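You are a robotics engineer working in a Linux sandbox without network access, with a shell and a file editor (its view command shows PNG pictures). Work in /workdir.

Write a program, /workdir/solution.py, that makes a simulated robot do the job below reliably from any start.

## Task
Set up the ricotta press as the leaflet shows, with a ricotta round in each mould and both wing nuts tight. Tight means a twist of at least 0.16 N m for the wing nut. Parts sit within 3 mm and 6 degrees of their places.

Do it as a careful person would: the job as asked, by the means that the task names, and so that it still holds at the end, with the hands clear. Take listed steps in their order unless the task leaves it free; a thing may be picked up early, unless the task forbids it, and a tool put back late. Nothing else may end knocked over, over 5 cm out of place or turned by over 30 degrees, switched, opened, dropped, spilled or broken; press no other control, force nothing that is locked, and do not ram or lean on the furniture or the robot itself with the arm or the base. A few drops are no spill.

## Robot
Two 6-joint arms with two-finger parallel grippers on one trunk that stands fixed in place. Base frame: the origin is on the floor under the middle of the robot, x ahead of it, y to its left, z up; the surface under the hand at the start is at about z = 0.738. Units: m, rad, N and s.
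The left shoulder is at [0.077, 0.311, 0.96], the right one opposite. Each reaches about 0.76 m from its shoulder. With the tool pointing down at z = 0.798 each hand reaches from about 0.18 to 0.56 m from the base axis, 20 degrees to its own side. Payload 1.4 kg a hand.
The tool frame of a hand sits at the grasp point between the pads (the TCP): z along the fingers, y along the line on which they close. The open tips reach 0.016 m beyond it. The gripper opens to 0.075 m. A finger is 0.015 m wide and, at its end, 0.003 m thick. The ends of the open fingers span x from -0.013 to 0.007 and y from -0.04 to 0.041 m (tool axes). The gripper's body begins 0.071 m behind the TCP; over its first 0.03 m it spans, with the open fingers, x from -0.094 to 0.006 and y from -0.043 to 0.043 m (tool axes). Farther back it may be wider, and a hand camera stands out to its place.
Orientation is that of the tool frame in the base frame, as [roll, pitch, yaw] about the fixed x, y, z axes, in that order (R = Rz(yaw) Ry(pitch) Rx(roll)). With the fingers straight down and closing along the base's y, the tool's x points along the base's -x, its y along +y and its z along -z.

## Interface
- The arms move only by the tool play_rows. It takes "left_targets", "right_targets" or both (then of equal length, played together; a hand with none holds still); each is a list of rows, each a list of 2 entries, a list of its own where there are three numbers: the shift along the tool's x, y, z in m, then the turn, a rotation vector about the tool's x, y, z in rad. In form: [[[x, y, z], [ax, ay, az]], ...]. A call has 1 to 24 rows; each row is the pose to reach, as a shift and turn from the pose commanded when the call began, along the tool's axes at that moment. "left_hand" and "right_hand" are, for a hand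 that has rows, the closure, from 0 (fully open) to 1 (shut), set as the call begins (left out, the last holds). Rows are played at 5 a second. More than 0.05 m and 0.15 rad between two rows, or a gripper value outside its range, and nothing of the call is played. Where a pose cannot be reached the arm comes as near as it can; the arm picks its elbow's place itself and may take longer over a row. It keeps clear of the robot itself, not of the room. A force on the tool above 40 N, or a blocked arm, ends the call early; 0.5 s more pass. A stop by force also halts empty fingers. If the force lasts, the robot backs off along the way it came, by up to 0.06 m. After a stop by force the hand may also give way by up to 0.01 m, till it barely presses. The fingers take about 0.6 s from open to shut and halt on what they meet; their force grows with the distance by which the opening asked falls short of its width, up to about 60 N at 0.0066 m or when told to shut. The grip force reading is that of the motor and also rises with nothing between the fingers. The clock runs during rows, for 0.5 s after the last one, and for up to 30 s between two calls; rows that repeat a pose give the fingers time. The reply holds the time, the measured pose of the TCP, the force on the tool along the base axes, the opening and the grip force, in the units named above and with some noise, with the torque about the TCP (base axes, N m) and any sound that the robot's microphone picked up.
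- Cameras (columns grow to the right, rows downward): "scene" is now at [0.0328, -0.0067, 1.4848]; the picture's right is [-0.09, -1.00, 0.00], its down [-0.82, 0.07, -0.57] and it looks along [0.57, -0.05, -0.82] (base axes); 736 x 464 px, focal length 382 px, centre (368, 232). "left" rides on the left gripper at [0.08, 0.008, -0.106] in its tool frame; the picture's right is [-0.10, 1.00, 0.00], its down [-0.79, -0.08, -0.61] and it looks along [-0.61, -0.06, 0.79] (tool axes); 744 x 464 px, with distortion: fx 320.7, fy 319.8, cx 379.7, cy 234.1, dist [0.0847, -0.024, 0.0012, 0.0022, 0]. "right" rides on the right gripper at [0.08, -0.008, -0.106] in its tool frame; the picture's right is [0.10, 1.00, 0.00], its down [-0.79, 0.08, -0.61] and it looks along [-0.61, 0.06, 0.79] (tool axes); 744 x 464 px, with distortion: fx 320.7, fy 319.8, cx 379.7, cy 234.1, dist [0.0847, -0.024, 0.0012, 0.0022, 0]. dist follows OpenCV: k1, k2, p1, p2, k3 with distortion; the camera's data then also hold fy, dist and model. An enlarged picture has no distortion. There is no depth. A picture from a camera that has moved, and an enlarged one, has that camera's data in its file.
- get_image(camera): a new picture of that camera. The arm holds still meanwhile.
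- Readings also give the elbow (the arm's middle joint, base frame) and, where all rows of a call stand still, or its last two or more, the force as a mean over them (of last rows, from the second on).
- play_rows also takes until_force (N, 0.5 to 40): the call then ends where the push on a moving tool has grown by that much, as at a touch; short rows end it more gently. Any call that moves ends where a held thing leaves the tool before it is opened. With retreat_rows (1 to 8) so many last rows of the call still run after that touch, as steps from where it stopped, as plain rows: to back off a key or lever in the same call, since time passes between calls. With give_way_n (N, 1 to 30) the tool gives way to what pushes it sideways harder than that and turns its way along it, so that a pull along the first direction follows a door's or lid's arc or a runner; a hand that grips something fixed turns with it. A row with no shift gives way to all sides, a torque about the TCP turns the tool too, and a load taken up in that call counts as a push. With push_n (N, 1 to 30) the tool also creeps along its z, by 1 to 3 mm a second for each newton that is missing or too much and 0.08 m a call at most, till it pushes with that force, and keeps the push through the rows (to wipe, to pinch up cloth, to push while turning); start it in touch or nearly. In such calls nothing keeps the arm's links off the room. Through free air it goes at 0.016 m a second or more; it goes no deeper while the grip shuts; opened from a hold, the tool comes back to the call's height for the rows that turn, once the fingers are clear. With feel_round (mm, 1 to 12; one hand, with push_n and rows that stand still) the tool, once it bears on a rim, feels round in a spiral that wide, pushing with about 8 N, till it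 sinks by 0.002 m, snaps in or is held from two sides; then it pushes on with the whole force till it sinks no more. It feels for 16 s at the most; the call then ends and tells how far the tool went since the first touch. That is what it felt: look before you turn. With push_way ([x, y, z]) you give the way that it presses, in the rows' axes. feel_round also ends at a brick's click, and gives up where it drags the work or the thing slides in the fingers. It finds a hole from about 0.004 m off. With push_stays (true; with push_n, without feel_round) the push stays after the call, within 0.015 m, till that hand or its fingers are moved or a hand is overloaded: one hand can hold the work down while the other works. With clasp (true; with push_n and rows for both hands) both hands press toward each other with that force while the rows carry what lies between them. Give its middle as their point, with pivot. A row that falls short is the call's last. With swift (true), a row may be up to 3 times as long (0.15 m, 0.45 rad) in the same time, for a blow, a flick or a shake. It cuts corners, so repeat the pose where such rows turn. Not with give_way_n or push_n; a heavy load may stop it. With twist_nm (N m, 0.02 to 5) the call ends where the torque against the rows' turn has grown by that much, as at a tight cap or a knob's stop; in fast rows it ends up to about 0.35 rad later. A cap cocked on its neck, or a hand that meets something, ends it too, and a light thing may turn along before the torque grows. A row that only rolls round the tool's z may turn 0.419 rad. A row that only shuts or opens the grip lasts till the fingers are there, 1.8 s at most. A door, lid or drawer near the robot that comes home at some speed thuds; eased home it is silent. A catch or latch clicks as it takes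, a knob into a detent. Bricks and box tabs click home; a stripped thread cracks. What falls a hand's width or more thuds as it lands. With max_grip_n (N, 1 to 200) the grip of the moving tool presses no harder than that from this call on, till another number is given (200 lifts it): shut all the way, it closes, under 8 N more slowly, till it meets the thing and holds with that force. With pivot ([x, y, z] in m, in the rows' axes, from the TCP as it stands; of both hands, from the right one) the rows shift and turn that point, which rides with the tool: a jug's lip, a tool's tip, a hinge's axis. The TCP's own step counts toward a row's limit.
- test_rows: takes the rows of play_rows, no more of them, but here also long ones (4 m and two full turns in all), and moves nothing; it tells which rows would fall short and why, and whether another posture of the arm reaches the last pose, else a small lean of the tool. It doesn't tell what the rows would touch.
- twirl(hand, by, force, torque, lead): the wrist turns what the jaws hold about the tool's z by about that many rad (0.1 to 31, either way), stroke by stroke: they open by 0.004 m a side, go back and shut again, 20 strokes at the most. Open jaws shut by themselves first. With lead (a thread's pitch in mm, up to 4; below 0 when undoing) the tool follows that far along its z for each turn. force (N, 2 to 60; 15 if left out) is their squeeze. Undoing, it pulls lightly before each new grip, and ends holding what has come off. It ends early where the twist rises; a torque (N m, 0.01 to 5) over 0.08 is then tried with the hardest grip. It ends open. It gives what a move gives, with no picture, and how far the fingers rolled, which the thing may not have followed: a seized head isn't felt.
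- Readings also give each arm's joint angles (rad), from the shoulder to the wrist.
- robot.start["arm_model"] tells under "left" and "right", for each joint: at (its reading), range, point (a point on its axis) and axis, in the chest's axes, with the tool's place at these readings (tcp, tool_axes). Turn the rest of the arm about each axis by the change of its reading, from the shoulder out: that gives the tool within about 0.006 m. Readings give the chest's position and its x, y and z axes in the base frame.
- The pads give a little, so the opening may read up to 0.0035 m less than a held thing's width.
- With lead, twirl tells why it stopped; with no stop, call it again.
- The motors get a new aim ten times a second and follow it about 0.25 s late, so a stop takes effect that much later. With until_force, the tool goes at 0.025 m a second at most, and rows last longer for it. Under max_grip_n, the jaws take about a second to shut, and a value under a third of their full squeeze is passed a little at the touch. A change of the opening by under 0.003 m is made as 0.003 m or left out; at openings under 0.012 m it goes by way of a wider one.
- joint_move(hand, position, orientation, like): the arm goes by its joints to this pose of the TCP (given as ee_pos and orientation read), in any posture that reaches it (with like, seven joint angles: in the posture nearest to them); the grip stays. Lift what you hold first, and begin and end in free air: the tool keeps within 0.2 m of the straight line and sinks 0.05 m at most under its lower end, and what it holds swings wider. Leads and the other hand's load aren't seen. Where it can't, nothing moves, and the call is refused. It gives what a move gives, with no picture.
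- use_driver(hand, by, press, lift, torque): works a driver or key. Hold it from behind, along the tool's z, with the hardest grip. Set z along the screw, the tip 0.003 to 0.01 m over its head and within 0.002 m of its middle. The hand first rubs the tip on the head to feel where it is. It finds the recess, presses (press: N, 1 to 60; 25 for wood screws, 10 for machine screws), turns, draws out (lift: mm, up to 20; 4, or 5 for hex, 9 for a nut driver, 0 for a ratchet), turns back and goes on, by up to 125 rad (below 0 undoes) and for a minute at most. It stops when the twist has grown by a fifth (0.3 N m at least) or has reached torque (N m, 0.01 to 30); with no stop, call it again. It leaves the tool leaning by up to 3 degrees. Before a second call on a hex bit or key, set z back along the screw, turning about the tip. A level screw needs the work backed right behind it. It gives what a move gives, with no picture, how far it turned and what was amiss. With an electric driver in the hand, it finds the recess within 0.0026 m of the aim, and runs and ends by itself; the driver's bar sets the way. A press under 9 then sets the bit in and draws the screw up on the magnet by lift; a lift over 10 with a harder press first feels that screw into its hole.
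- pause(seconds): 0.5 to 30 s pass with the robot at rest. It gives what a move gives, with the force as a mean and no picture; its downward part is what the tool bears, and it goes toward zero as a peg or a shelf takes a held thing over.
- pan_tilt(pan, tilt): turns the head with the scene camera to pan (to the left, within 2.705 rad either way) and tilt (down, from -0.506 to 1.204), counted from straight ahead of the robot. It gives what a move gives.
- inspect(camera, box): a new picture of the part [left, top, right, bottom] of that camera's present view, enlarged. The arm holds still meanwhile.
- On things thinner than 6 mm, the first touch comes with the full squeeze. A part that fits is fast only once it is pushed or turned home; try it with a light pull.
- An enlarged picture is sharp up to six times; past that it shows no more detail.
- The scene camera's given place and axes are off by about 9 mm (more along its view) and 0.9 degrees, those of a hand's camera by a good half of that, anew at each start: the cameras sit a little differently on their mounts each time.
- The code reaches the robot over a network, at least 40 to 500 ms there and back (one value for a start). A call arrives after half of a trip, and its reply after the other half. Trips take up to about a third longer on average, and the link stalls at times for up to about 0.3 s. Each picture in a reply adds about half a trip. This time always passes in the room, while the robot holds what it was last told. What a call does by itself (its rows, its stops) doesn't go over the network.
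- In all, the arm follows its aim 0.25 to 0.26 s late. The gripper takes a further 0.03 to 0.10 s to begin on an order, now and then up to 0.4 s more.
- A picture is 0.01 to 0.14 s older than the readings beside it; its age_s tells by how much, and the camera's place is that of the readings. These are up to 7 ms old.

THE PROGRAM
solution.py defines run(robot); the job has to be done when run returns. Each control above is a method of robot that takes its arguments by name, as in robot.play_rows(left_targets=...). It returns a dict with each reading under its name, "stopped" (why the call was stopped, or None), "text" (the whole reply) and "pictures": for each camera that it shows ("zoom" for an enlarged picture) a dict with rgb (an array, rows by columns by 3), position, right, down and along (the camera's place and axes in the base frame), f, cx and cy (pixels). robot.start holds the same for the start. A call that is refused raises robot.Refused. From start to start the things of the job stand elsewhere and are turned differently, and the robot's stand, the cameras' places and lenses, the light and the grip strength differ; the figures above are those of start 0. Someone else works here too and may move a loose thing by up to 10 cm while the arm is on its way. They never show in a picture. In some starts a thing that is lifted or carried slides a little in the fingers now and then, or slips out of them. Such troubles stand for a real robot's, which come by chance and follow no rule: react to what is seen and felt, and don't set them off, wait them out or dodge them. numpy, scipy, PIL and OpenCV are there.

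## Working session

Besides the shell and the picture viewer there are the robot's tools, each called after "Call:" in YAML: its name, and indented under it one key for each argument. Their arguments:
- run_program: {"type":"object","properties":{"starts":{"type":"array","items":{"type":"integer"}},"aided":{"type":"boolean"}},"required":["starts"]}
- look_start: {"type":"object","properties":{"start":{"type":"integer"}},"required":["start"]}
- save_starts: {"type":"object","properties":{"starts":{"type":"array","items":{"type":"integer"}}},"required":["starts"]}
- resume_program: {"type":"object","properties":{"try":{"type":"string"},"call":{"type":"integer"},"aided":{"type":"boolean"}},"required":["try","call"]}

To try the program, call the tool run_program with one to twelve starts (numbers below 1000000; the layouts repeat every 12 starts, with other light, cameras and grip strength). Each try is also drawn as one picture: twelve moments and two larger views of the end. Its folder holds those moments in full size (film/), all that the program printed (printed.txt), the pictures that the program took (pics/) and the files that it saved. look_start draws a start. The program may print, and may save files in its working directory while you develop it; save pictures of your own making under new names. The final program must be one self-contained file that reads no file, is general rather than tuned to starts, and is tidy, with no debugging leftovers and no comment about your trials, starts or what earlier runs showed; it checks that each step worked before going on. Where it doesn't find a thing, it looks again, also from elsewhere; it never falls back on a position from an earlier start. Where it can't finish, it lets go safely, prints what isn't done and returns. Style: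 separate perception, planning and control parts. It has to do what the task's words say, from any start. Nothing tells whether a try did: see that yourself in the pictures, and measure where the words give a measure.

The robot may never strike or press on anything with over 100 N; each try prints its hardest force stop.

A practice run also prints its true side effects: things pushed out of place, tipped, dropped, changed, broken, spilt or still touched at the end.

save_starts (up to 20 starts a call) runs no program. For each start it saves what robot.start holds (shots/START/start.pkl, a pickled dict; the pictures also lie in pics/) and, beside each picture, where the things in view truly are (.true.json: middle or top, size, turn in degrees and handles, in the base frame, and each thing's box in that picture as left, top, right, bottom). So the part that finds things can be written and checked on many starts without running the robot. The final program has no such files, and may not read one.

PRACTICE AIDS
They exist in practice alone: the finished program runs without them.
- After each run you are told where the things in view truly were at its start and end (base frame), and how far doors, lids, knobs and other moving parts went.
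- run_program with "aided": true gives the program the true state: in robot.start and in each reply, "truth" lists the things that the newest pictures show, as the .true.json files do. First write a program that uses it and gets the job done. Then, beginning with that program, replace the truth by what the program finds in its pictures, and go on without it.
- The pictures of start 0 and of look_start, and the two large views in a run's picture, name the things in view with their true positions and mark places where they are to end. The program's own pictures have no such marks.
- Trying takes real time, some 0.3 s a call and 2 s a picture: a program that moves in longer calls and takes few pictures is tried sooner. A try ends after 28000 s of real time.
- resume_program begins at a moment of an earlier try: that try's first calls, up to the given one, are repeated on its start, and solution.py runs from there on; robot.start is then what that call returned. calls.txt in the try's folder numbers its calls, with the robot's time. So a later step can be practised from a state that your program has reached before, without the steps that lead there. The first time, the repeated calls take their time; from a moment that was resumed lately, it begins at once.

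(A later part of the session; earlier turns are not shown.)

```bash
cd /workdir && cat dev/p6_eye.py dev/p8_hand.py
```

```text
# ----------------------------------------------------------------------------
# Perception: the camera on a hand
# ----------------------------------------------------------------------------
class Eye:
    """Tells where a hand is among the things on the bench, and how it holds a part."""

    def __init__(self, hand, bench, picture):
        self.hand, self.bench = hand, bench
        self.camera = Camera(hand.link, hand.side, picture)
        self.mount = inverse(hand.reading) @ self.camera.wide.pose
        self.correction, self.calibrated = np.eye(4), False

    def pose_for(self, tool):
        return tool @ self.correction @ self.mount

    def in_hand(self):
        return [self.hand.carried()] if self.hand.held else []

    def would_see(self, tool, place):
        local = apply(inverse(self.pose_for(tool)), [place])
        return 0 < local[0, 2] < 0.35 and self.camera.wide.shows(self.camera.pixels(local), 10)[0]

    def view_of(self, points):
        hand = self.hand
        view = self.camera.enlarge(apply(inverse(self.pose_for(hand.pose)), points))
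        view.pose = hand.pose @ self.correction @ inverse(hand.reading) @ view.pose
        view.screens = [Body(finger_screen(hand.opening), hand.pose)]
        return view

    def calibrate(self):
        """Find how the camera sits on its mount from the picture of the open fingers."""
        tool = self.hand.pose
        fingers = Body(finger_shape(self.hand.opening), tool)
        view = self.view_of(apply(tool, grid([0.007], [-0.055, 0.055], [0.03, -0.025])))
        view.screens, fits = [], []
        for depth in (-0.014, 0.0, 0.014):
            guess = rigid(None, depth * view.pose[:3, 2])
            rough = search([view], [fingers.at(guess @ tool)], view.pose, [0.003, 0.003, 0.008, 0.007, 0.007, 0.007])
            fits.append(refine([view], [fingers], view.pose, [0.003, 0.003, 0.009, 0.007, 0.007, 0.007],
                               twist=to_twist(inverse(view.pose) @ rough.motion @ guess @ view.pose),
                               blurs=(6, 4, 3, 2, 1.5, 1)))
        fit = max(fits, key=lambda each: each.merit)
        if fit.score > 0.6:
            self.correction, self.calibrated = inverse(tool) @ inverse(fit.motion) @ tool @ self.correction, True

    def locate(self, view, bodies, least=0.3):
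        """Correct the hand's pose so that these bodies appear where the picture has them."""
        hand = self.hand
        frame = rigid(None, hand.place)
        others = [body for body in self.bench.everything() if body.kind not in ("rod", "tray") and body not in bodies]
        spread = np.repeat(hand.doubt + [MM, 0.3 * DEG], 3)
        turns = np.array([0, -1, 1] if spread[5] > 0.03 else [0]) * spread[5]
        fit = search([view], bodies, frame, spread, others + self.in_hand(), turns)
        if fit.score < least or fit.count < 25:
            return False
        self.shift(view, inverse(fit.motion))
        hand.doubt = np.minimum(hand.doubt, [1.5 * MM, 0.7 * DEG])
        return True

    def shift(self, view, motion):
        self.hand.seen_at(motion @ self.hand.pose)
        view.pose = motion @ view.pose
        view.screens = [body.at(motion @ body.pose) for body in view.screens]

    def pinpoint(self, view, body, spread, others=(), lean=0.004):
        """Where a body is that may have slid and turned by about spread and tipped by lean; and how well it fits."""
        turn = spread / 0.03 if body.kind == "bar" else spread / 0.01 if body.kind == "nut" else lean
        rise = 0.1 * MM if body.kind == "rod" else 0.6 * MM + 0.03 * lean
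        fit = search([view], [body], rigid(None, body.points.mean(axis=0)),
                     [spread, spread, rise, lean, lean, turn], [*others, *self.in_hand()])
        return fit.motion @ body.pose, fit.score

    def is_other_way_up(self, view, part, others):
        """Whether this is a mould with its opening where its bottom is thought to be."""
        def evidence(guess):
            fit = refine([view], [guess], rigid(None, self.bench.middle(part)), np.repeat([MM, 0.02], 3), others,
                         blurs=(3, 1.5, 1))
            return view.support_for(guess.at(fit.motion @ guess.pose), others)[1]

        return part.kind == "mould" and evidence(self.bench.turned_over(part)) > evidence(part) + 15

    def find_again(self, view, part):
        """Correct the pose of a loose part, which need not stand straight; tells whether it is there."""
        others = [body for body in [*self.bench.assembly(), *self.bench.loose] if body is not part]
        pose, score = self.pinpoint(view, part, 0.005, others, lean=0.12)
        if self.is_other_way_up(view, part.at(pose), others):
            pose, score = self.pinpoint(view, self.bench.turned_over(part.at(pose)), 0.005, others, lean=0.12)
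        elif lean_of(part.pose) < 8 * DEG:
            straight, as_good = self.pinpoint(view, part.at(upright(part.place, yaw_of(part.pose))), 0.005, others)
            if as_good > score - 0.08 or lean_of(pose) < 4 * DEG:
                pose, score = upright(straight[:3, 3], yaw_of(straight)), as_good
        if score > 0.35:
            part.pose = pose
        return score > 0.35

    def centre_on(self, rod):
        """Correct the hand's place so that the top of this rod appears exactly where it is seen."""
        view = self.view_of(box_around([rod], 0.012))
        pose, score = self.pinpoint(view, rod, 1.2 * MM, self.bench.seated.values())
        if score > 0.45:
            self.shift(view, rigid(None, rod.place - pose[:3, 3]))

    def judge_seat(self, part):
        """Whether a part, given at its seat, is "seated", "askew" or "absent"; its pose is corrected."""
        view = self.view_of(box_around([part, part.at(raised(part.pose, 0.015))], 0.01))
        others = [body for body in self.bench.assembly() if body is not part]
        turn = {"nut": 0.1, "bar": 0.006}.get(part.kind, 1e-4)
        turns = np.arange(0, 180, 15) * DEG if part.kind == "nut" else [0]
        fits = []
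        for guess in (part.at(part.pose @ turned(2, angle)) for angle in turns):
            fit = refine([view], [guess], guess.pose, [0.5 * MM, 0.5 * MM, 0.1 * MM, 0.001, 0.001, turn], others)
            fits.append((fit.score, fit.motion @ guess.pose))
        score, pose = max(fits, key=lambda entry: entry[0])
        part.pose = upright([*pose[:2, 3], part.place[2]], yaw_of(pose))
        free = search([view], [part], part.pose, [0.003, 0.003, 0.005, 0.08, 0.08, 3 * turn], others)
        loose = part.at(free.motion @ part.pose)
        as_seated, as_found = (view.support_for(each, others, own_edges=True)[0] for each in (part, loose))
        is_off = np.abs(loose.points - part.points).max() > 0.0065
        if is_off and free.score > score + 0.06 and as_found > 0.3:
            part.pose = loose.pose
            return "askew"
        if as_seated < 0.2 and (is_off or as_found < 0.2):
            return "absent"
        if self.is_other_way_up(view, part, others):
            part.pose = self.bench.turned_over(part).pose
            return "askew"
        return "seated"

    def weigh_up_grasp(self, view, spread):
        """Correct how the held part lies in the fingers and tell how well it is seen there."""
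        hand = self.hand
        part, frame = hand.carried(), hand.pose @ shifted(*PAD) @ turned(0, np.pi / 2)
        others = [body for body in self.bench.everything() if body.kind != "tray"]
        fit = search([view], [part], frame, spread * np.array([1, 1, 0.4, 10, 10, 25]), others)
        slid = search([view], [part], frame, [0.005, 0.005, MM, 0.03, 0.03, 0.2], others, np.arange(-24, 25, 6) * DEG)
        if slid.merit * min(1.0, 1.2 * slid.count / max(fit.count, 1)) > fit.score + 0.04:
            fit = slid
        if fit.score > 0.3:
            hand.grasp = inverse(hand.pose) @ fit.motion @ part.pose
        return fit.score
# ----------------------------------------------------------------------------
# Control: one arm with its gripper
# ----------------------------------------------------------------------------
class Link:
    """The robot's controls, with the newest readings kept at hand."""

    def __init__(self, robot):
        self.robot, self.readings = robot, dict(robot.start)

    def call(self, control, **arguments):
        try:
            reply = getattr(self.robot, control)(**arguments)
        except self.robot.Refused as refusal:
            raise Trouble(f"{control} was refused: {refusal}") from refusal
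        self.readings.update(reply)
        return reply


class Hand:
    """Moves one gripper in the bench's frame.

    The readings are off by a shift of the wrist and by a turn about it that
    swings along with the arm's plane.  The hand's camera measures both; doubt
    is how far they may have drifted since.
    """

    def __init__(self, link, side):
        self.link, self.side = link, side
        self.offset, self.skew = np.zeros(3), np.eye(3)
        self.doubt = np.array([0.018, 3 * DEG])
        self.aim = self.reading
        self.free_lag = np.zeros(6)
        self.gripping, self.held, self.grasp = False, None, np.eye(4)

    def read(self, name):
        return np.array(self.link.readings[f"{self.side}_{name}"], float)

    @property
    def opening(self):
        return float(self.read("opening"))

    @property
    def reading(self):
        return rigid(Rotation.from_euler("xyz", self.read("orientation")).as_matrix(), self.read("ee_pos"))

    def plane_of(self, wrist):
        return turned(2, bearing(self.side, wrist))[:3, :3]

    @property
    def pose(self):
        wrist = apply(self.reading, WRIST_IN_TOOL)
        plane = self.plane_of(wrist)
        return rigid(plane @ self.skew @ plane.T @ self.reading[:3, :3], wrist + self.offset) @ shifted(*-WRIST_IN_TOOL)

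    @property
    def place(self):
        return self.pose[:3, 3]

    def as_read(self, pose):
        wrist = apply(pose, WRIST_IN_TOOL) - self.offset
        plane = self.plane_of(wrist)
        return rigid(plane @ self.skew.T @ plane.T @ pose[:3, :3], wrist) @ shifted(*-WRIST_IN_TOOL)

    def seen_at(self, pose):
        wrist = apply(self.reading, WRIST_IN_TOOL)
        plane = self.plane_of(wrist)
        self.skew = plane.T @ pose[:3, :3] @ self.reading[:3, :3].T @ plane
        self.offset = apply(pose, WRIST_IN_TOOL) - wrist

    def carried(self, tool=None):
        """The held part where it is now, or where it would be with the tool at another pose."""
        return self.held.at((self.pose if tool is None else tool) @ self.grasp)

    def margin(self, pose):
        return reach_margin(self.side, self.as_read(pose))

    def play(self, poses, hold=1, **options):
        """Shift the arm's aim as the tool would go from its present pose through these poses.

        Tells whether a rising torque ended the move; any other stop is trouble.
        """
        start, was = self.reading, np.eye(4)
        steps = [inverse(start) @ self.as_read(pose) for pose in poses]
        steps += steps[-1:] * hold
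        for first in range(0, len(steps), 24):
            chunk = [inverse(was) @ step for step in steps[first:first + 24]]
            rows = [[twist[:3].tolist(), twist[3:].tolist()] for twist in map(to_twist, chunk)]
            reply = self.link.call("play_rows", **{f"{self.side}_targets": rows}, **options)
            was, self.aim = was @ chunk[-1], self.aim @ chunk[-1]
            if reply["stopped"] or "out of reach" in reply["text"]:
                self.aim = displaced(self.reading, self.free_lag)
            if reply["stopped"]:
                break
        distance, angle = apart(start, self.reading)
        growth = np.array([0.04 * distance + 0.002 * angle, 0.08 * distance + 0.02 * angle])
        self.doubt = np.maximum(self.doubt, np.minimum(self.doubt + growth, [0.008, 1.5 * DEG]))
        if reply["stopped"] and "torque grew" not in reply["stopped"]:
            raise Trouble(f"the {self.side} arm {reply['stopped']}")
        return bool(reply["stopped"])

    def go(self, waypoints, step=0.03, ending=()):
        """Move through free air."""
        self.play([*poses_along([self.pose, *waypoints], step, 0.14, eased=True), *ending])

    def settle(self, goal, tolerance=2 * MM, lever=0.04, tries=4):
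        """Go to a pose; a dying shake at the end frees the joints of their friction."""
        for _ in range(tries):
            aim = displaced(goal, -self.strain)
            self.go([aim], 0.014, shaken(aim))
            self.free_lag = self.lag()
            miss = difference(goal, self.pose)
            if norm(miss[:3] * [1, 1, 0.4]) < tolerance and norm(miss[3:] * [0.5, 0.5, 1]) * lever < tolerance:
                break

    def lag(self):
        return difference(self.aim, self.reading)

    @property
    def strain(self):
        """How far the aim has run ahead of the tool since it last hung free: a shift and a turn."""
        return self.lag() - self.free_lag

    def nudge(self, shift, turn=(0, 0, 0), step=0.006):
        goal = displaced(self.pose, np.concatenate([shift, turn]))
        self.play(poses_along([self.pose, goal], step, 0.1))

    def swing(self, centre, angle, step, sink=0.0, **options):
        """Turn about the vertical through centre; tells whether a rising torque ended it."""
        count = int(abs(angle) / step) + 1
        shares = np.arange(1, count + 1) / count
        return self.play([shifted(z=-sink * k) @ swung(self.pose, centre, angle * k) for k in shares], **options)

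    def bear_down(self, lowest):
        """Sink until the hand or its load bears on something."""
        for _ in range(20):
            if self.strain[2] > -0.011 and self.place[2] > lowest:
                self.nudge(-0.005 * UP, step=0.003)

    def relax(self):
        """Take the strain out of the arm."""
        strain = self.strain
        self.nudge(-strain[:3], -strain[3:])

    def open_to(self, width):
        self.gripping = False
        self.play([self.pose], **{f"{self.side}_hand": float(np.clip(1 - width / FULL_OPENING, 0, 1))})

    def shut(self, force):
        """Close the fingers with this force and tell how far apart they came to rest."""
        self.gripping = True
        for _ in range(10):
            before = self.opening
            self.play([self.pose], hold=3, max_grip_n=force, **{f"{self.side}_hand": 1.0})
            if abs(self.opening - before) < 0.4 * MM:
                break
        return self.opening
```

```bash
cd /workdir && cat dev/p8_skills.py
```

```text
# ----------------------------------------------------------------------------
# Control: what one arm does with the help of its camera
# ----------------------------------------------------------------------------
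GRIP_FORCE = {"mould": 14, "round": 4, "follower": 25, "bar": 45, "spacer": 25, "nut": 40, "rod": 60}
PAD_GIVE = 0.9 * MM
NUT_START = 8.0
SNUG_TWIST, FIRM_TWIST, FULL_TWIST = 0.12, 0.22, 0.3


class Worker:
    """One arm with its camera."""

    def __init__(self, link, side, bench, planner):
        self.bench, self.planner = bench, planner
        self.hand = Hand(link, side)
        self.eye = Eye(self.hand, bench, link.robot.start["pictures"][side])

    # Getting about

    def way_to(self, goal):
        """Waypoints to goal; a hand that is hemmed in first edges up and towards its shoulder."""
        hand = self.hand
        for attempt in range(4):
            way = self.planner.route(hand, goal)
            if way:
                return way
            hand.nudge(0.02 * UP - 0.01 * attempt * level(bearing(hand.side, hand.place)))
        raise Trouble(f"there is no free way for the {hand.side} arm")

    def follow(self, way):
        self.hand.go(way, 0.025 if self.hand.held else 0.032)

    def travel(self, goal):
        self.follow(self.way_to(goal))
        self.hand.settle(goal, tries=1)

    def approach_press(self, goal):
        """Travel to a pose at the press, with a look at it before the room gets tight and one on arrival."""
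        way = self.way_to(goal)
        looks = [[*way[:number], pose] for number, leg in enumerate(zip([self.hand.pose, *way], way[:-1]))
                 for pose in poses_along(leg, 0.02, 0.2) if self.eye.would_see(pose, goal[:3, 3] - 0.08 * UP)]
        if looks and apart(self.hand.pose, goal)[0] > 0.08:
            self.follow(looks[-1])
            self.sight_press()
            way = self.way_to(goal)
        self.follow(way)
        self.hand.settle(goal, tries=1)
        self.sight_press()

    def park(self):
        goal = park_pose(self.hand.side)
        if apart(self.hand.pose, goal)[0] > 0.04:
            self.follow(self.way_to(goal))

    def break_off(self):
        """Get clear after trouble, keeping hold of a part that is still in the fingers."""
        hand = self.hand
        hand.relax()
        if hand.held:
            width = hand.shut(GRIP_FORCE[hand.held.kind])
            to_rod = min(self.bench.rod(end).distance(apply(hand.pose, [PAD]))[0] for end in ENDS)
            if width < (0.01 if to_rod < 0.01 else 1.5 * MM):
                hand.held = None
        if hand.held:
            self.withdraw(0.0)
        elif hand.gripping:
            hand.open_to(hand.opening + 0.025)
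        hand.doubt = np.maximum(hand.doubt, [0.012, 2 * DEG])
        self.park()

    # Looking

    def calibrate(self):
        """Look at the open fingers, against one background or another."""
        for turn in (0, 0.5, -0.5):
            if not self.eye.calibrated and not self.hand.held:
                self.hand.open_to(FULL_OPENING)
                self.travel(park_pose(self.hand.side) @ turned(2, turn))
                self.eye.calibrate()

    def sight_press(self):
        """Find where the hand is from the press with all that is on it, if enough of that is in view."""
        eye, assembly = self.eye, self.bench.assembly()
        view = eye.view_of(box_around(assembly, 0.01 + 2 * self.hand.doubt[0]))
        if len(view.outline(assembly, eye.in_hand())[0]) > 60 and not eye.locate(view, assembly):
            raise Trouble("the press is not where it was")

    def sight(self, part):
        """Find a loose part from where the hand is, among its neighbours."""
        hand, eye, bench, axis = self.hand, self.eye, self.bench, part.pose[:3, 2]
        group = [body for body in [*bench.loose, *bench.assembly()] if norm(body.place - part.place) < 0.14]
        view = eye.view_of(box_around([part], 0.03 + 2 * hand.doubt[0]))
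        if not eye.locate(view, group, least=0.25) or not eye.find_again(view, part):
            raise Trouble(f"the {part.kind} is not where it was")
        if axis @ part.pose[:3, 2] < 0:
            raise ChangeOfPlan(f"the {part.kind} lies the other way round")

    def check_grasp(self, spread, also=()):
        """See how the held part lies in the fingers, in a view that also takes in some more points."""
        view = self.eye.view_of(np.vstack([box_around([self.hand.carried()], 3 * spread), *also]))
        if self.eye.weigh_up_grasp(view, spread) < 0.3:
            raise Trouble(f"the {self.hand.held.kind} is not seen in the fingers")
        return view

    def sight_seat(self, end):
        """Look closely at the held part and the seat under it."""
        hand, eye, bench, kind = self.hand, self.eye, self.bench, self.hand.held.kind
        rods = [bench.rod(each) for each in ENDS]
        around = bench.mouth(kind, end) + grid([-1, 1], [-1, 1], [-1, 0]) * (bench.size(WIDTH[kind]) / 2 + 0.012)
        view = self.check_grasp(1.5 * MM, box_around(rods, 0.012) if kind == "bar" else around)
        if not eye.locate(view, bench.assembly()):
            raise Trouble("the press is not where it was")
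        if kind in PEEK:
            eye.centre_on(min(rods, key=lambda rod: norm(rod.place - hand.place)))

    def judge(self, part, end):
        """See whether a part sits in its seat, and note it as seated or loose; tells whether it is there at all."""
        self.bench.seated.pop((part.kind, end), None)
        verdict = self.eye.judge_seat(part)
        if verdict == "seated":
            self.bench.seated[part.kind, end] = part
        elif verdict == "askew":
            self.bench.loose.append(part)
        return verdict != "absent"

    def as_seated(self, kind, end):
        return self.bench.body(kind, raised(self.bench.seat(kind, end), self.bench.size(NUT_START) * (kind == "nut")))

    def review(self, kind, end):
        """Look whether a missing part has ended up in this seat."""
        self.hand.open_to(self.planner.jaw_gap(kind))
        self.approach_press(self.planner.viewing(self.hand, kind, end)[1])
        self.judge(self.as_seated(kind, end), end)

    # Taking

    def close_in(self, goal):
        """Cover the last stretch to a grip without a shake."""
        hand = self.hand
        hand.go([between(hand.pose, goal, 1 - 0.004 / max(apart(hand.pose, goal)[0], 0.004))], 0.008)
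        for _ in range(2):
            if apart(hand.pose, goal)[0] > MM:
                hand.go([goal], 0.004)

    def take(self, part, tool):
        """Grip a loose part with the tool at this pose; tells the width between the fingers."""
        hand, bench, grip = self.hand, self.bench, inverse(part.pose) @ tool
        hand.open_to(self.planner.jaw_gap(part.kind))
        self.travel(backed_off(tool, LOOK_DISTANCE))
        self.sight(part)
        hand.settle(backed_off(part.pose @ grip, GRIP_DEPTH[part.kind] * MM + 0.02))
        self.sight(part)
        self.close_in(part.pose @ grip)
        grasp = inverse(hand.pose) @ part.pose
        width = hand.shut(GRIP_FORCE[part.kind]) + PAD_GIVE
        if abs(width - self.planner.grip_width(part)) > 1.5 * MM + (0.02 + 2 * bench.scale_doubt) * width:
            self.planner.snags.append(hand.pose)
            raise Trouble(f"the fingers did not close on the {part.kind}")
        bench.loose.remove(part)
        hand.held, hand.grasp = part, shifted(y=-grasp[1, 3]) @ grasp
        return width

    def withdraw(self, least):
        """Raise the held part by so much at least, and clear of a seat that it stands in."""
        hand, bench, part = self.hand, self.bench, self.hand.carried()
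        mouths = [bench.mouth(part.kind, end) for end in bench.open_seats(part.kind)]
        rises = [mouth[2] + 0.014 - part.points[:, 2].min() for mouth in mouths
                 if norm((mouth - bench.middle(part))[:2]) < 0.03]
        hand.go([raised(hand.pose, max([least, *rises]))], 0.008)

    def lift(self):
        self.withdraw(0.03)
        self.check_grasp(2.5 * MM)

    # Putting

    def tool_for(self, place, heading=None):
        """The tool's pose that has the held part upright at place."""
        hand = self.hand
        tool = holding(hand.grasp, place, heading_of(hand.pose) if heading is None else heading)
        if hand.held.kind == "bar":
            tool = swung(tool, place, wrapped(yaw_of(self.bench.press.pose) - yaw_of(tool @ hand.grasp), np.pi))
        return tool

    def put(self, end):
        """Bring the held part into its seat and let go of it."""
        hand, bench, kind = self.hand, self.bench, self.hand.held.kind

        def peek():
            return self.tool_for(self.planner.peek_place(hand, kind, bench.mouth(kind, end), heading), heading)

        heading = self.planner.putting(hand, kind, hand.grasp, end)[1]
        self.approach_press(raised(peek(), 0.008))
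        for _ in range(4):
            hand.settle(peek())
            self.sight_seat(end)
            mouth = bench.mouth(kind, end)
            above = self.tool_for(mouth + 0.008 * UP)
            if hand.margin(above) < 0:
                raise Trouble(f"the {kind} lies too askew in the fingers")
            hand.settle(above, 0.8 * MM, lever=0.15 if kind == "bar" else 0.04)
            if self.lower_into(end, mouth):
                return self.release(end)
            hand.relax()
            self.withdraw(0.0)
            self.check_grasp(2.5 * MM)
        self.planner.snags.append(self.tool_for(mouth))
        raise Trouble(f"the {kind} does not go into its seat")

    def lower_into(self, end, mouth):
        """Lower the held part, and work it loose where it sticks; tells whether it got home."""
        hand, kind = self.hand, self.hand.held.kind
        home = self.bench.seat(kind, end)[2, 3] + (0.006 if kind == "bar" else 0.004)
        lowest = home - 0.016
        if kind == "round":
            lowest = mouth[2] + 0.003 - (lowest_tip(hand.pose, hand.opening) - hand.carried().place[2])
            home = lowest + 0.004
        elif kind == "nut":
            home = mouth[2] - 0.002
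        heights = [np.inf] * 2
        while True:
            self.sink(mouth, lowest)
            foot = hand.carried().place
            if foot[2] > mouth[2] + 0.007:
                self.planner.snags.append(hand.pose)
                raise Trouble(f"the hand meets something on the way to the {kind}'s seat")
            if foot[2] < home and norm((foot - mouth)[:2]) > 0.007:
                return False
            if foot[2] < home and (kind != "nut" or len(heights) > 2 and self.is_caught()):
                return True
            if foot[2] > heights[-2] - 0.002:
                return False
            hand.nudge((-0.006 - hand.strain[2]) * UP)
            hand.play(spiralled(hand.pose, 0.007 if foot[2] > heights[-1] - 0.002 else 0.005))
            heights.append(foot[2])

    def is_caught(self):
        """Whether the held part is kept from moving to either side, as by a rod through it."""
        hand, places = self.hand, []
        hand.relax()
        way = 0.008 * hand.pose[:3, 1]
        for share in (1, -2, 1):
            hand.nudge(share * way)
            places.append(hand.place)
        return norm(places[0] - places[1]) < 0.0085

    def sink(self, mouth, lowest):
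        """Steer the held part down to the mouth, then let it slide on until it bears on something.

        The bar is wagged on its way, since its far end may catch without being felt.
        """
        hand, follows = self.hand, True
        for _ in range(30):
            foot = hand.carried().place[2]
            if foot < lowest + 0.5 * MM or hand.strain[2] < (-0.012 if follows or foot > mouth[2] + 0.005 else -0.008):
                break
            step = min(2.5 * MM if abs(foot - mouth[2]) < 0.01 else 0.005, foot - lowest + 0.5 * MM)
            if foot > mouth[2] + MM:
                hand.go([self.tool_for([*mouth[:2], foot - step])], 0.004)
            elif hand.held.kind == "bar" and foot < mouth[2] - MM:
                hand.play(wagged(hand.pose, hand.place - 0.13 * level(heading_of(hand.pose)), min(step, 0.004)))
            else:
                hand.nudge(-step * UP, step=0.003)
            follows = foot - hand.carried().place[2] > 0.4 * step

    def let_go(self):
        hand, kind = self.hand, self.hand.held.kind
        hand.relax()
        hand.open_to(max(self.planner.jaw_gap(kind), hand.opening + 0.008))
        hand.held = None
        hand.go([backed_off(hand.pose, GRIP_DEPTH[kind] * MM + 0.025)], 0.012)

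    def release(self, end):
        """Let go of the held part and see how it sits in its seat."""
        kind = self.hand.held.kind
        part = self.as_seated(kind, end)
        if kind == "nut":
            part.pose = upright(part.place, yaw_of(self.hand.carried().pose))
        self.let_go()
        self.bench.seated[kind, end] = part
        try:
            self.sight_press()
        finally:
            del self.bench.seated[kind, end]
        if not self.judge(part, end):
            raise Trouble(f"the {kind} is not seen in its seat")

    def set_down(self):
        """Lower the held part onto a free spot until it bears there, and let go of it."""
        hand = self.hand
        if hand.held:
            tool = self.planner.setting_down(hand)
            self.travel(raised(tool, 0.03))
            hand.bear_down(tool[2, 3] - 0.015)
            self.let_go()

    # Screwing

    def screw(self, end):
        """Run a nut down its rod in half turns and tighten it; tells the twist reached."""
        hand, nut = self.hand, self.bench.seated["nut", end]
        tilt, frictions, snug = self.planner.turning(hand, nut)[0], [], False

        def tool():
            return self.planner.wound_up(hand, nut, tilt)

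        hand.open_to(FULL_OPENING)
        self.approach_press(raised(tool(), 0.03))
        hand.settle(raised(tool(), 0.004))
        for number in range(24):
            self.sight_nut(end, 30 if number else 90)
            if apart(hand.pose, tool())[1] > 0.5:
                hand.swing(nut.place, self.swing_to(heading_of(tool())), 0.14)
            if apart(hand.pose, tool())[0] > 2 * MM or apart(hand.pose, tool())[1] > 3 * DEG:
                hand.settle(tool())
            if abs(hand.shut(GRIP_FORCE["nut"]) + PAD_GIVE - self.bench.size(WIDTH["nut"])) > 3 * MM:
                raise Trouble("the fingers did not close on the nut")
            start = heading_of(hand.pose)
            stroke = self.swing_to(bearing(hand.side, nut.place) + (-STROKE[0] if snug else STROKE[1]))
            twist = self.tighten(nut, stroke, np.median(frictions or [0.08])) if snug else 0
            if not snug:
                snug = hand.swing(nut.place, stroke, 0.13, sink=1.5 * MM, twist_nm=SNUG_TWIST)
                frictions += [] if snug else [hand.read("moment")[2]]
            elif twist < SNUG_TWIST:
                snug = False
            self.bench.turn_nut(end, 15 * DEG * snug - self.swing_to(start))
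            hand.relax()
            hand.open_to(FULL_OPENING)
            if twist >= FIRM_TWIST:
                hand.go([raised(hand.pose, 0.03)], 0.012)
                if nut.place[2] > self.bench.seat("nut", end)[2, 3] + 3 * MM:
                    raise Trouble("the nut jams before it is down")
                return twist
            hand.swing(nut.place, self.swing_to(heading_of(tool())), 0.28, swift=True)
        raise Trouble("the nut does not come tight")

    def swing_to(self, heading):
        """The turn about the vertical from the hand's heading to this one, by the way that the wrist allows."""
        ahead = bearing(self.hand.side, self.hand.place)
        return wrapped(heading - ahead) - wrapped(heading_of(self.hand.pose) - ahead)

    def sight_nut(self, end, degrees):
        """See how the nut's wings stand, within so many degrees of what is expected."""
        bench, nut = self.bench, self.bench.seated["nut", end]
        view = self.eye.view_of(box_around([nut], 0.02))
        if not self.eye.locate(view, [nut, bench.seated["spacer", end], bench.seated["bar", 0]]):
            raise Trouble("the press is not where it was")
        fit = search([view], [nut], nut.pose, [0.3 * MM, 0.3 * MM, MM, 0.002, 0.002, 0.6 * degrees * DEG],
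                     [body for body in bench.assembly() if body is not nut], np.arange(-degrees, degrees + 1, 10) * DEG)
        if fit.score < 0.3:
            raise Trouble("the nut is not to be seen on its rod")
        bench.turn_nut(end, yaw_of(fit.motion))

    def tighten(self, nut, stroke, friction):
        """Turn on in small steps until the twist is full or has been firm for a long way; tells the twist."""
        twists, turn = [0.0], 0.0
        while turn > stroke:
            step = (-1 if max(twists) > 0.16 or turn < -32 * DEG and twists[-1] > SNUG_TWIST else -4) * DEG
            self.hand.swing(nut.place, step, 0.1, hold=3)
            twists.append(self.hand.read("moment")[2] - friction)
            turn += step
            if twists[-1] >= FULL_TWIST or sum(twist >= FIRM_TWIST for twist in twists) >= 40:
                return max(twists)
        return min(twists[-3:])

    # Hauling

    def grip_rod(self, tool):
        hand = self.hand
        hand.open_to(0.055)
        for pose in (self.planner.overview(hand), backed_off(tool, 0.08)):
            self.travel(pose)
            self.sight_press()
        hand.settle(backed_off(tool, 0.06), 3 * MM)
        self.close_in(tool)
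        if abs(hand.shut(GRIP_FORCE["rod"]) - self.bench.size(WIDTH["rod"])) > 2 * MM:
            raise Trouble("the fingers did not close on the rod")

    def haul(self, end, presses):
        """Lift the press a little by a rod, draw it through these poses as far as it follows, and set it down."""
        hand = self.hand
        tools = self.planner.hauling(hand, end, presses)[0]
        self.grip_rod(tools[0])
        height = hand.place[2] + 0.004
        for _ in range(6):
            if hand.place[2] < height and hand.strain[2] < 0.04:
                hand.nudge(0.008 * UP)
        for before, tool, press in zip(tools, tools[1:], presses[1:]):
            if norm(hand.strain[:2]) < 0.05:
                hand.nudge(np.array([*tool[:2, 3], height]) - hand.place, difference(tool, before)[3:], 0.008)
                self.bench.move_press(press)
        hand.relax()
        hand.bear_down(height - 0.02)
        hand.relax()
        hand.open_to(0.055)
        hand.go([backed_off(hand.pose, 0.075)], 0.015)
```

```bash
cd /workdir && cat dev/p9_job.py
```

```text
# ----------------------------------------------------------------------------
# The job
# ----------------------------------------------------------------------------
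ORDER = ("mould", "round", "follower", "bar", "spacer", "nut")
HEAD_POSES = ((0.0, 1.0), (0.3, 0.9), (-0.3, 0.9))
ATTEMPTS = 12


class Job:
    """Puts the parts on the press in the leaflet's order and tightens the nuts."""

    def __init__(self, robot):
        self.link, self.bench = Link(robot), Bench()
        self.planner = Planner(self.bench)
        self.workers = [Worker(self.link, side, self.bench, self.planner) for side in SIDES]
        self.surveyor, self.colours, self.twists = None, {}, {}
        self.tries_with_grasp = 0

    def holder(self):
        return next((worker for worker in self.workers if worker.hand.held), None)

    def missing(self, kind):
        holder = self.holder()
        return self.bench.missing(kind) - (holder is not None and holder.hand.held.kind == kind)

    def clear_for(self, worker):
        for other in self.workers:
            if other is not worker:
                other.park()

    def survey(self):
        """With the hands out of the way, find the press, the trays and the loose parts afresh."""
        self.clear_for(None)
        for pan, tilt in HEAD_POSES:
            if not self.bench.press:
                self.surveyor = Surveyor(self.link, self.bench, pan, tilt)
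            if self.surveyor.survey_press():
                break
        else:
            raise Trouble("the press is not to be seen")
        self.surveyor.survey_trays()
        self.bench.loose, finder = [], self.finder()
        for kind in finder.EDGE_HEIGHT:
            finder.find(kind, self.missing(kind))

    def finder(self):
        middles = [np.array([0.49, y, self.bench.table + TRAY_FLOOR]) for y in (0.36, 0.0, -0.36)]
        return PartFinder(self.bench, self.surveyor.view_of, middles, 0.24, self.colours)

    def hunt(self, kind):
        """Look for missing parts: in their seats, lying about, and from the sides of the press."""
        for end in self.bench.open_seats(kind):
            worth, worker = best_of((self.planner.viewing(each.hand, kind, end)[0], each) for each in self.workers)
            if self.missing(kind) and worth > FEASIBLE:
                self.clear_for(worker)
                worker.review(kind, end)
        if self.missing(kind):
            self.clear_for(None)
            self.finder().find(kind, self.missing(kind), fallen=True)
        for worker in self.workers:
            if self.missing(kind):
                pose, middles = self.planner.lookout(worker.hand)
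                self.clear_for(worker)
                worker.hand.open_to(FULL_OPENING)
                worker.approach_press(pose)
                PartFinder(self.bench, worker.eye.view_of, middles, 0.1, {}).find(kind, self.missing(kind), fallen=True)

    def bring_press_near(self):
        """Draw the press to where both arms reach it."""
        for moves in range(7):
            move = HaulPlanner(self.bench).next_move()
            if move is None:
                break
            worker = max(self.workers, key=lambda each: self.planner.hauling(each.hand, *move)[1])
            self.clear_for(worker)
            worker.haul(*move)
            worker.park()
            if not self.surveyor.survey_press():
                raise Trouble("the press is not to be seen")
        if moves:
            self.survey()

    def choose(self, kind):
        """The part and the seat to go on with, so that the next part has a good way too; and who grips it how."""
        parts = [body for body in self.bench.loose if body.kind == kind]
        parts = list(filter(self.bench.is_on_press, parts)) or parts
        if not parts:
            raise Trouble(f"no {kind} is to be seen")
        options = {(part, end): best_of((*self.planner.fetching(each.hand, part, end), each) for each in self.workers)
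                   for part in parts for end in self.bench.open_seats(kind)}

        def merit(pair):
            worths = [options[other][0] for other in options
                      if other == pair or (other[0] is not pair[0] and other[1] != pair[1])]
            return min(worths) + 0.01 * max(worths), -options[pair][0]

        part, end = max(options, key=merit)
        _, tool, worker = options[part, end]
        if tool is None:
            _, tool, worker = best_of((*self.planner.righting(each.hand, part), each) for each in self.workers)
        if tool is None:
            raise Trouble(f"a {kind} lies where it cannot be gripped")
        return part, end, worker, tool

    def fetch(self, kind):
        """Pick up a part of this kind; tells the seat that it is meant for."""
        part, end, worker, tool = self.choose(kind)
        self.clear_for(worker)
        width, self.tries_with_grasp = worker.take(part, tool), 0
        if kind == "mould" and self.bench.scale_doubt > 0.01:
            self.rescale(width / (WIDTH[kind] * MM), worker.hand)
        worker.lift()
        return end

    def rescale(self, scale, hand):
        """Take the parts' size from the width of a gripped one."""
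        eye, factor = self.surveyor.eye, scale / self.bench.scale
        self.bench.rescale(scale, eye)
        hand.held.shape = self.bench.shapes[hand.held.kind]
        for worker in self.workers:
            worker.hand.offset += (factor - 1) * (hand.place - eye)
            worker.hand.doubt = np.maximum(worker.hand.doubt, [0.005, DEG])

    def install(self, kind):
        """Bring one part into its seat, or else set it down so that it can be gripped better."""
        if not self.holder() and self.missing(kind):
            self.hunt(kind)
        if self.bench.open_seats(kind):
            meant = None if self.holder() else self.fetch(kind)
            worker = self.holder()
            worths = {end: self.planner.putting(worker.hand, kind, worker.hand.grasp, end)[0]
                      for end in self.bench.open_seats(kind)}
            end = meant if worths.get(meant, -9) > FEASIBLE else max(worths, key=worths.get)
            self.tries_with_grasp += 1
            if worths[end] > FEASIBLE and self.tries_with_grasp <= 2:
                worker.put(end)
            else:
                worker.set_down()
                self.survey()

    def tighten(self, end):
        nut = self.bench.seated["nut", end]
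        worker = max(self.workers, key=lambda each: self.planner.turning(each.hand, nut)[1])
        self.clear_for(worker)
        self.twists[end] = worker.screw(end)

    def get_ready(self):
        for worker in self.workers:
            worker.break_off()
        for worker in self.workers:
            worker.calibrate()
        self.survey()
        if self.bench.open_seats("bar") and not self.holder():
            self.bring_press_near()

    def work(self):
        for kind in ORDER:
            for _ in range(8):
                if self.bench.open_seats(kind):
                    with suppress(ChangeOfPlan):
                        self.install(kind)
            if self.bench.open_seats(kind):
                raise Trouble(f"a {kind} will not sit in its seat")
        for end in ENDS:
            if end not in self.twists:
                self.tighten(end)

    def stand_down(self):
        """Set down what is held and get the hands clear."""
        for worker in self.workers:
            for step in (worker.break_off, worker.set_down, worker.park):
                try:
                    step()
                except Trouble as trouble:
                    print(f"Trouble while standing down: {trouble}.")

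    def report(self):
        undone = [f"{len(self.bench.open_seats(kind))} x {kind} not in place"
                  for kind in ORDER if self.bench.open_seats(kind)]
        if len(self.twists) < len(ENDS):
            print("Not done: " + ", ".join([*undone, f"{len(ENDS) - len(self.twists)} x nut not tight."]))
        else:
            print("Done: the press is set up; twists on the nuts {:.2f} and {:.2f} N m.".format(*self.twists.values()))

    def run(self):
        try:
            for _ in range(ATTEMPTS):
                try:
                    self.get_ready()
                    return self.work()
                except (Trouble, ValueError, cv2.error) as trouble:
                    print(f"Trouble: {trouble}.")
        finally:
            self.stand_down()
            self.report()
```

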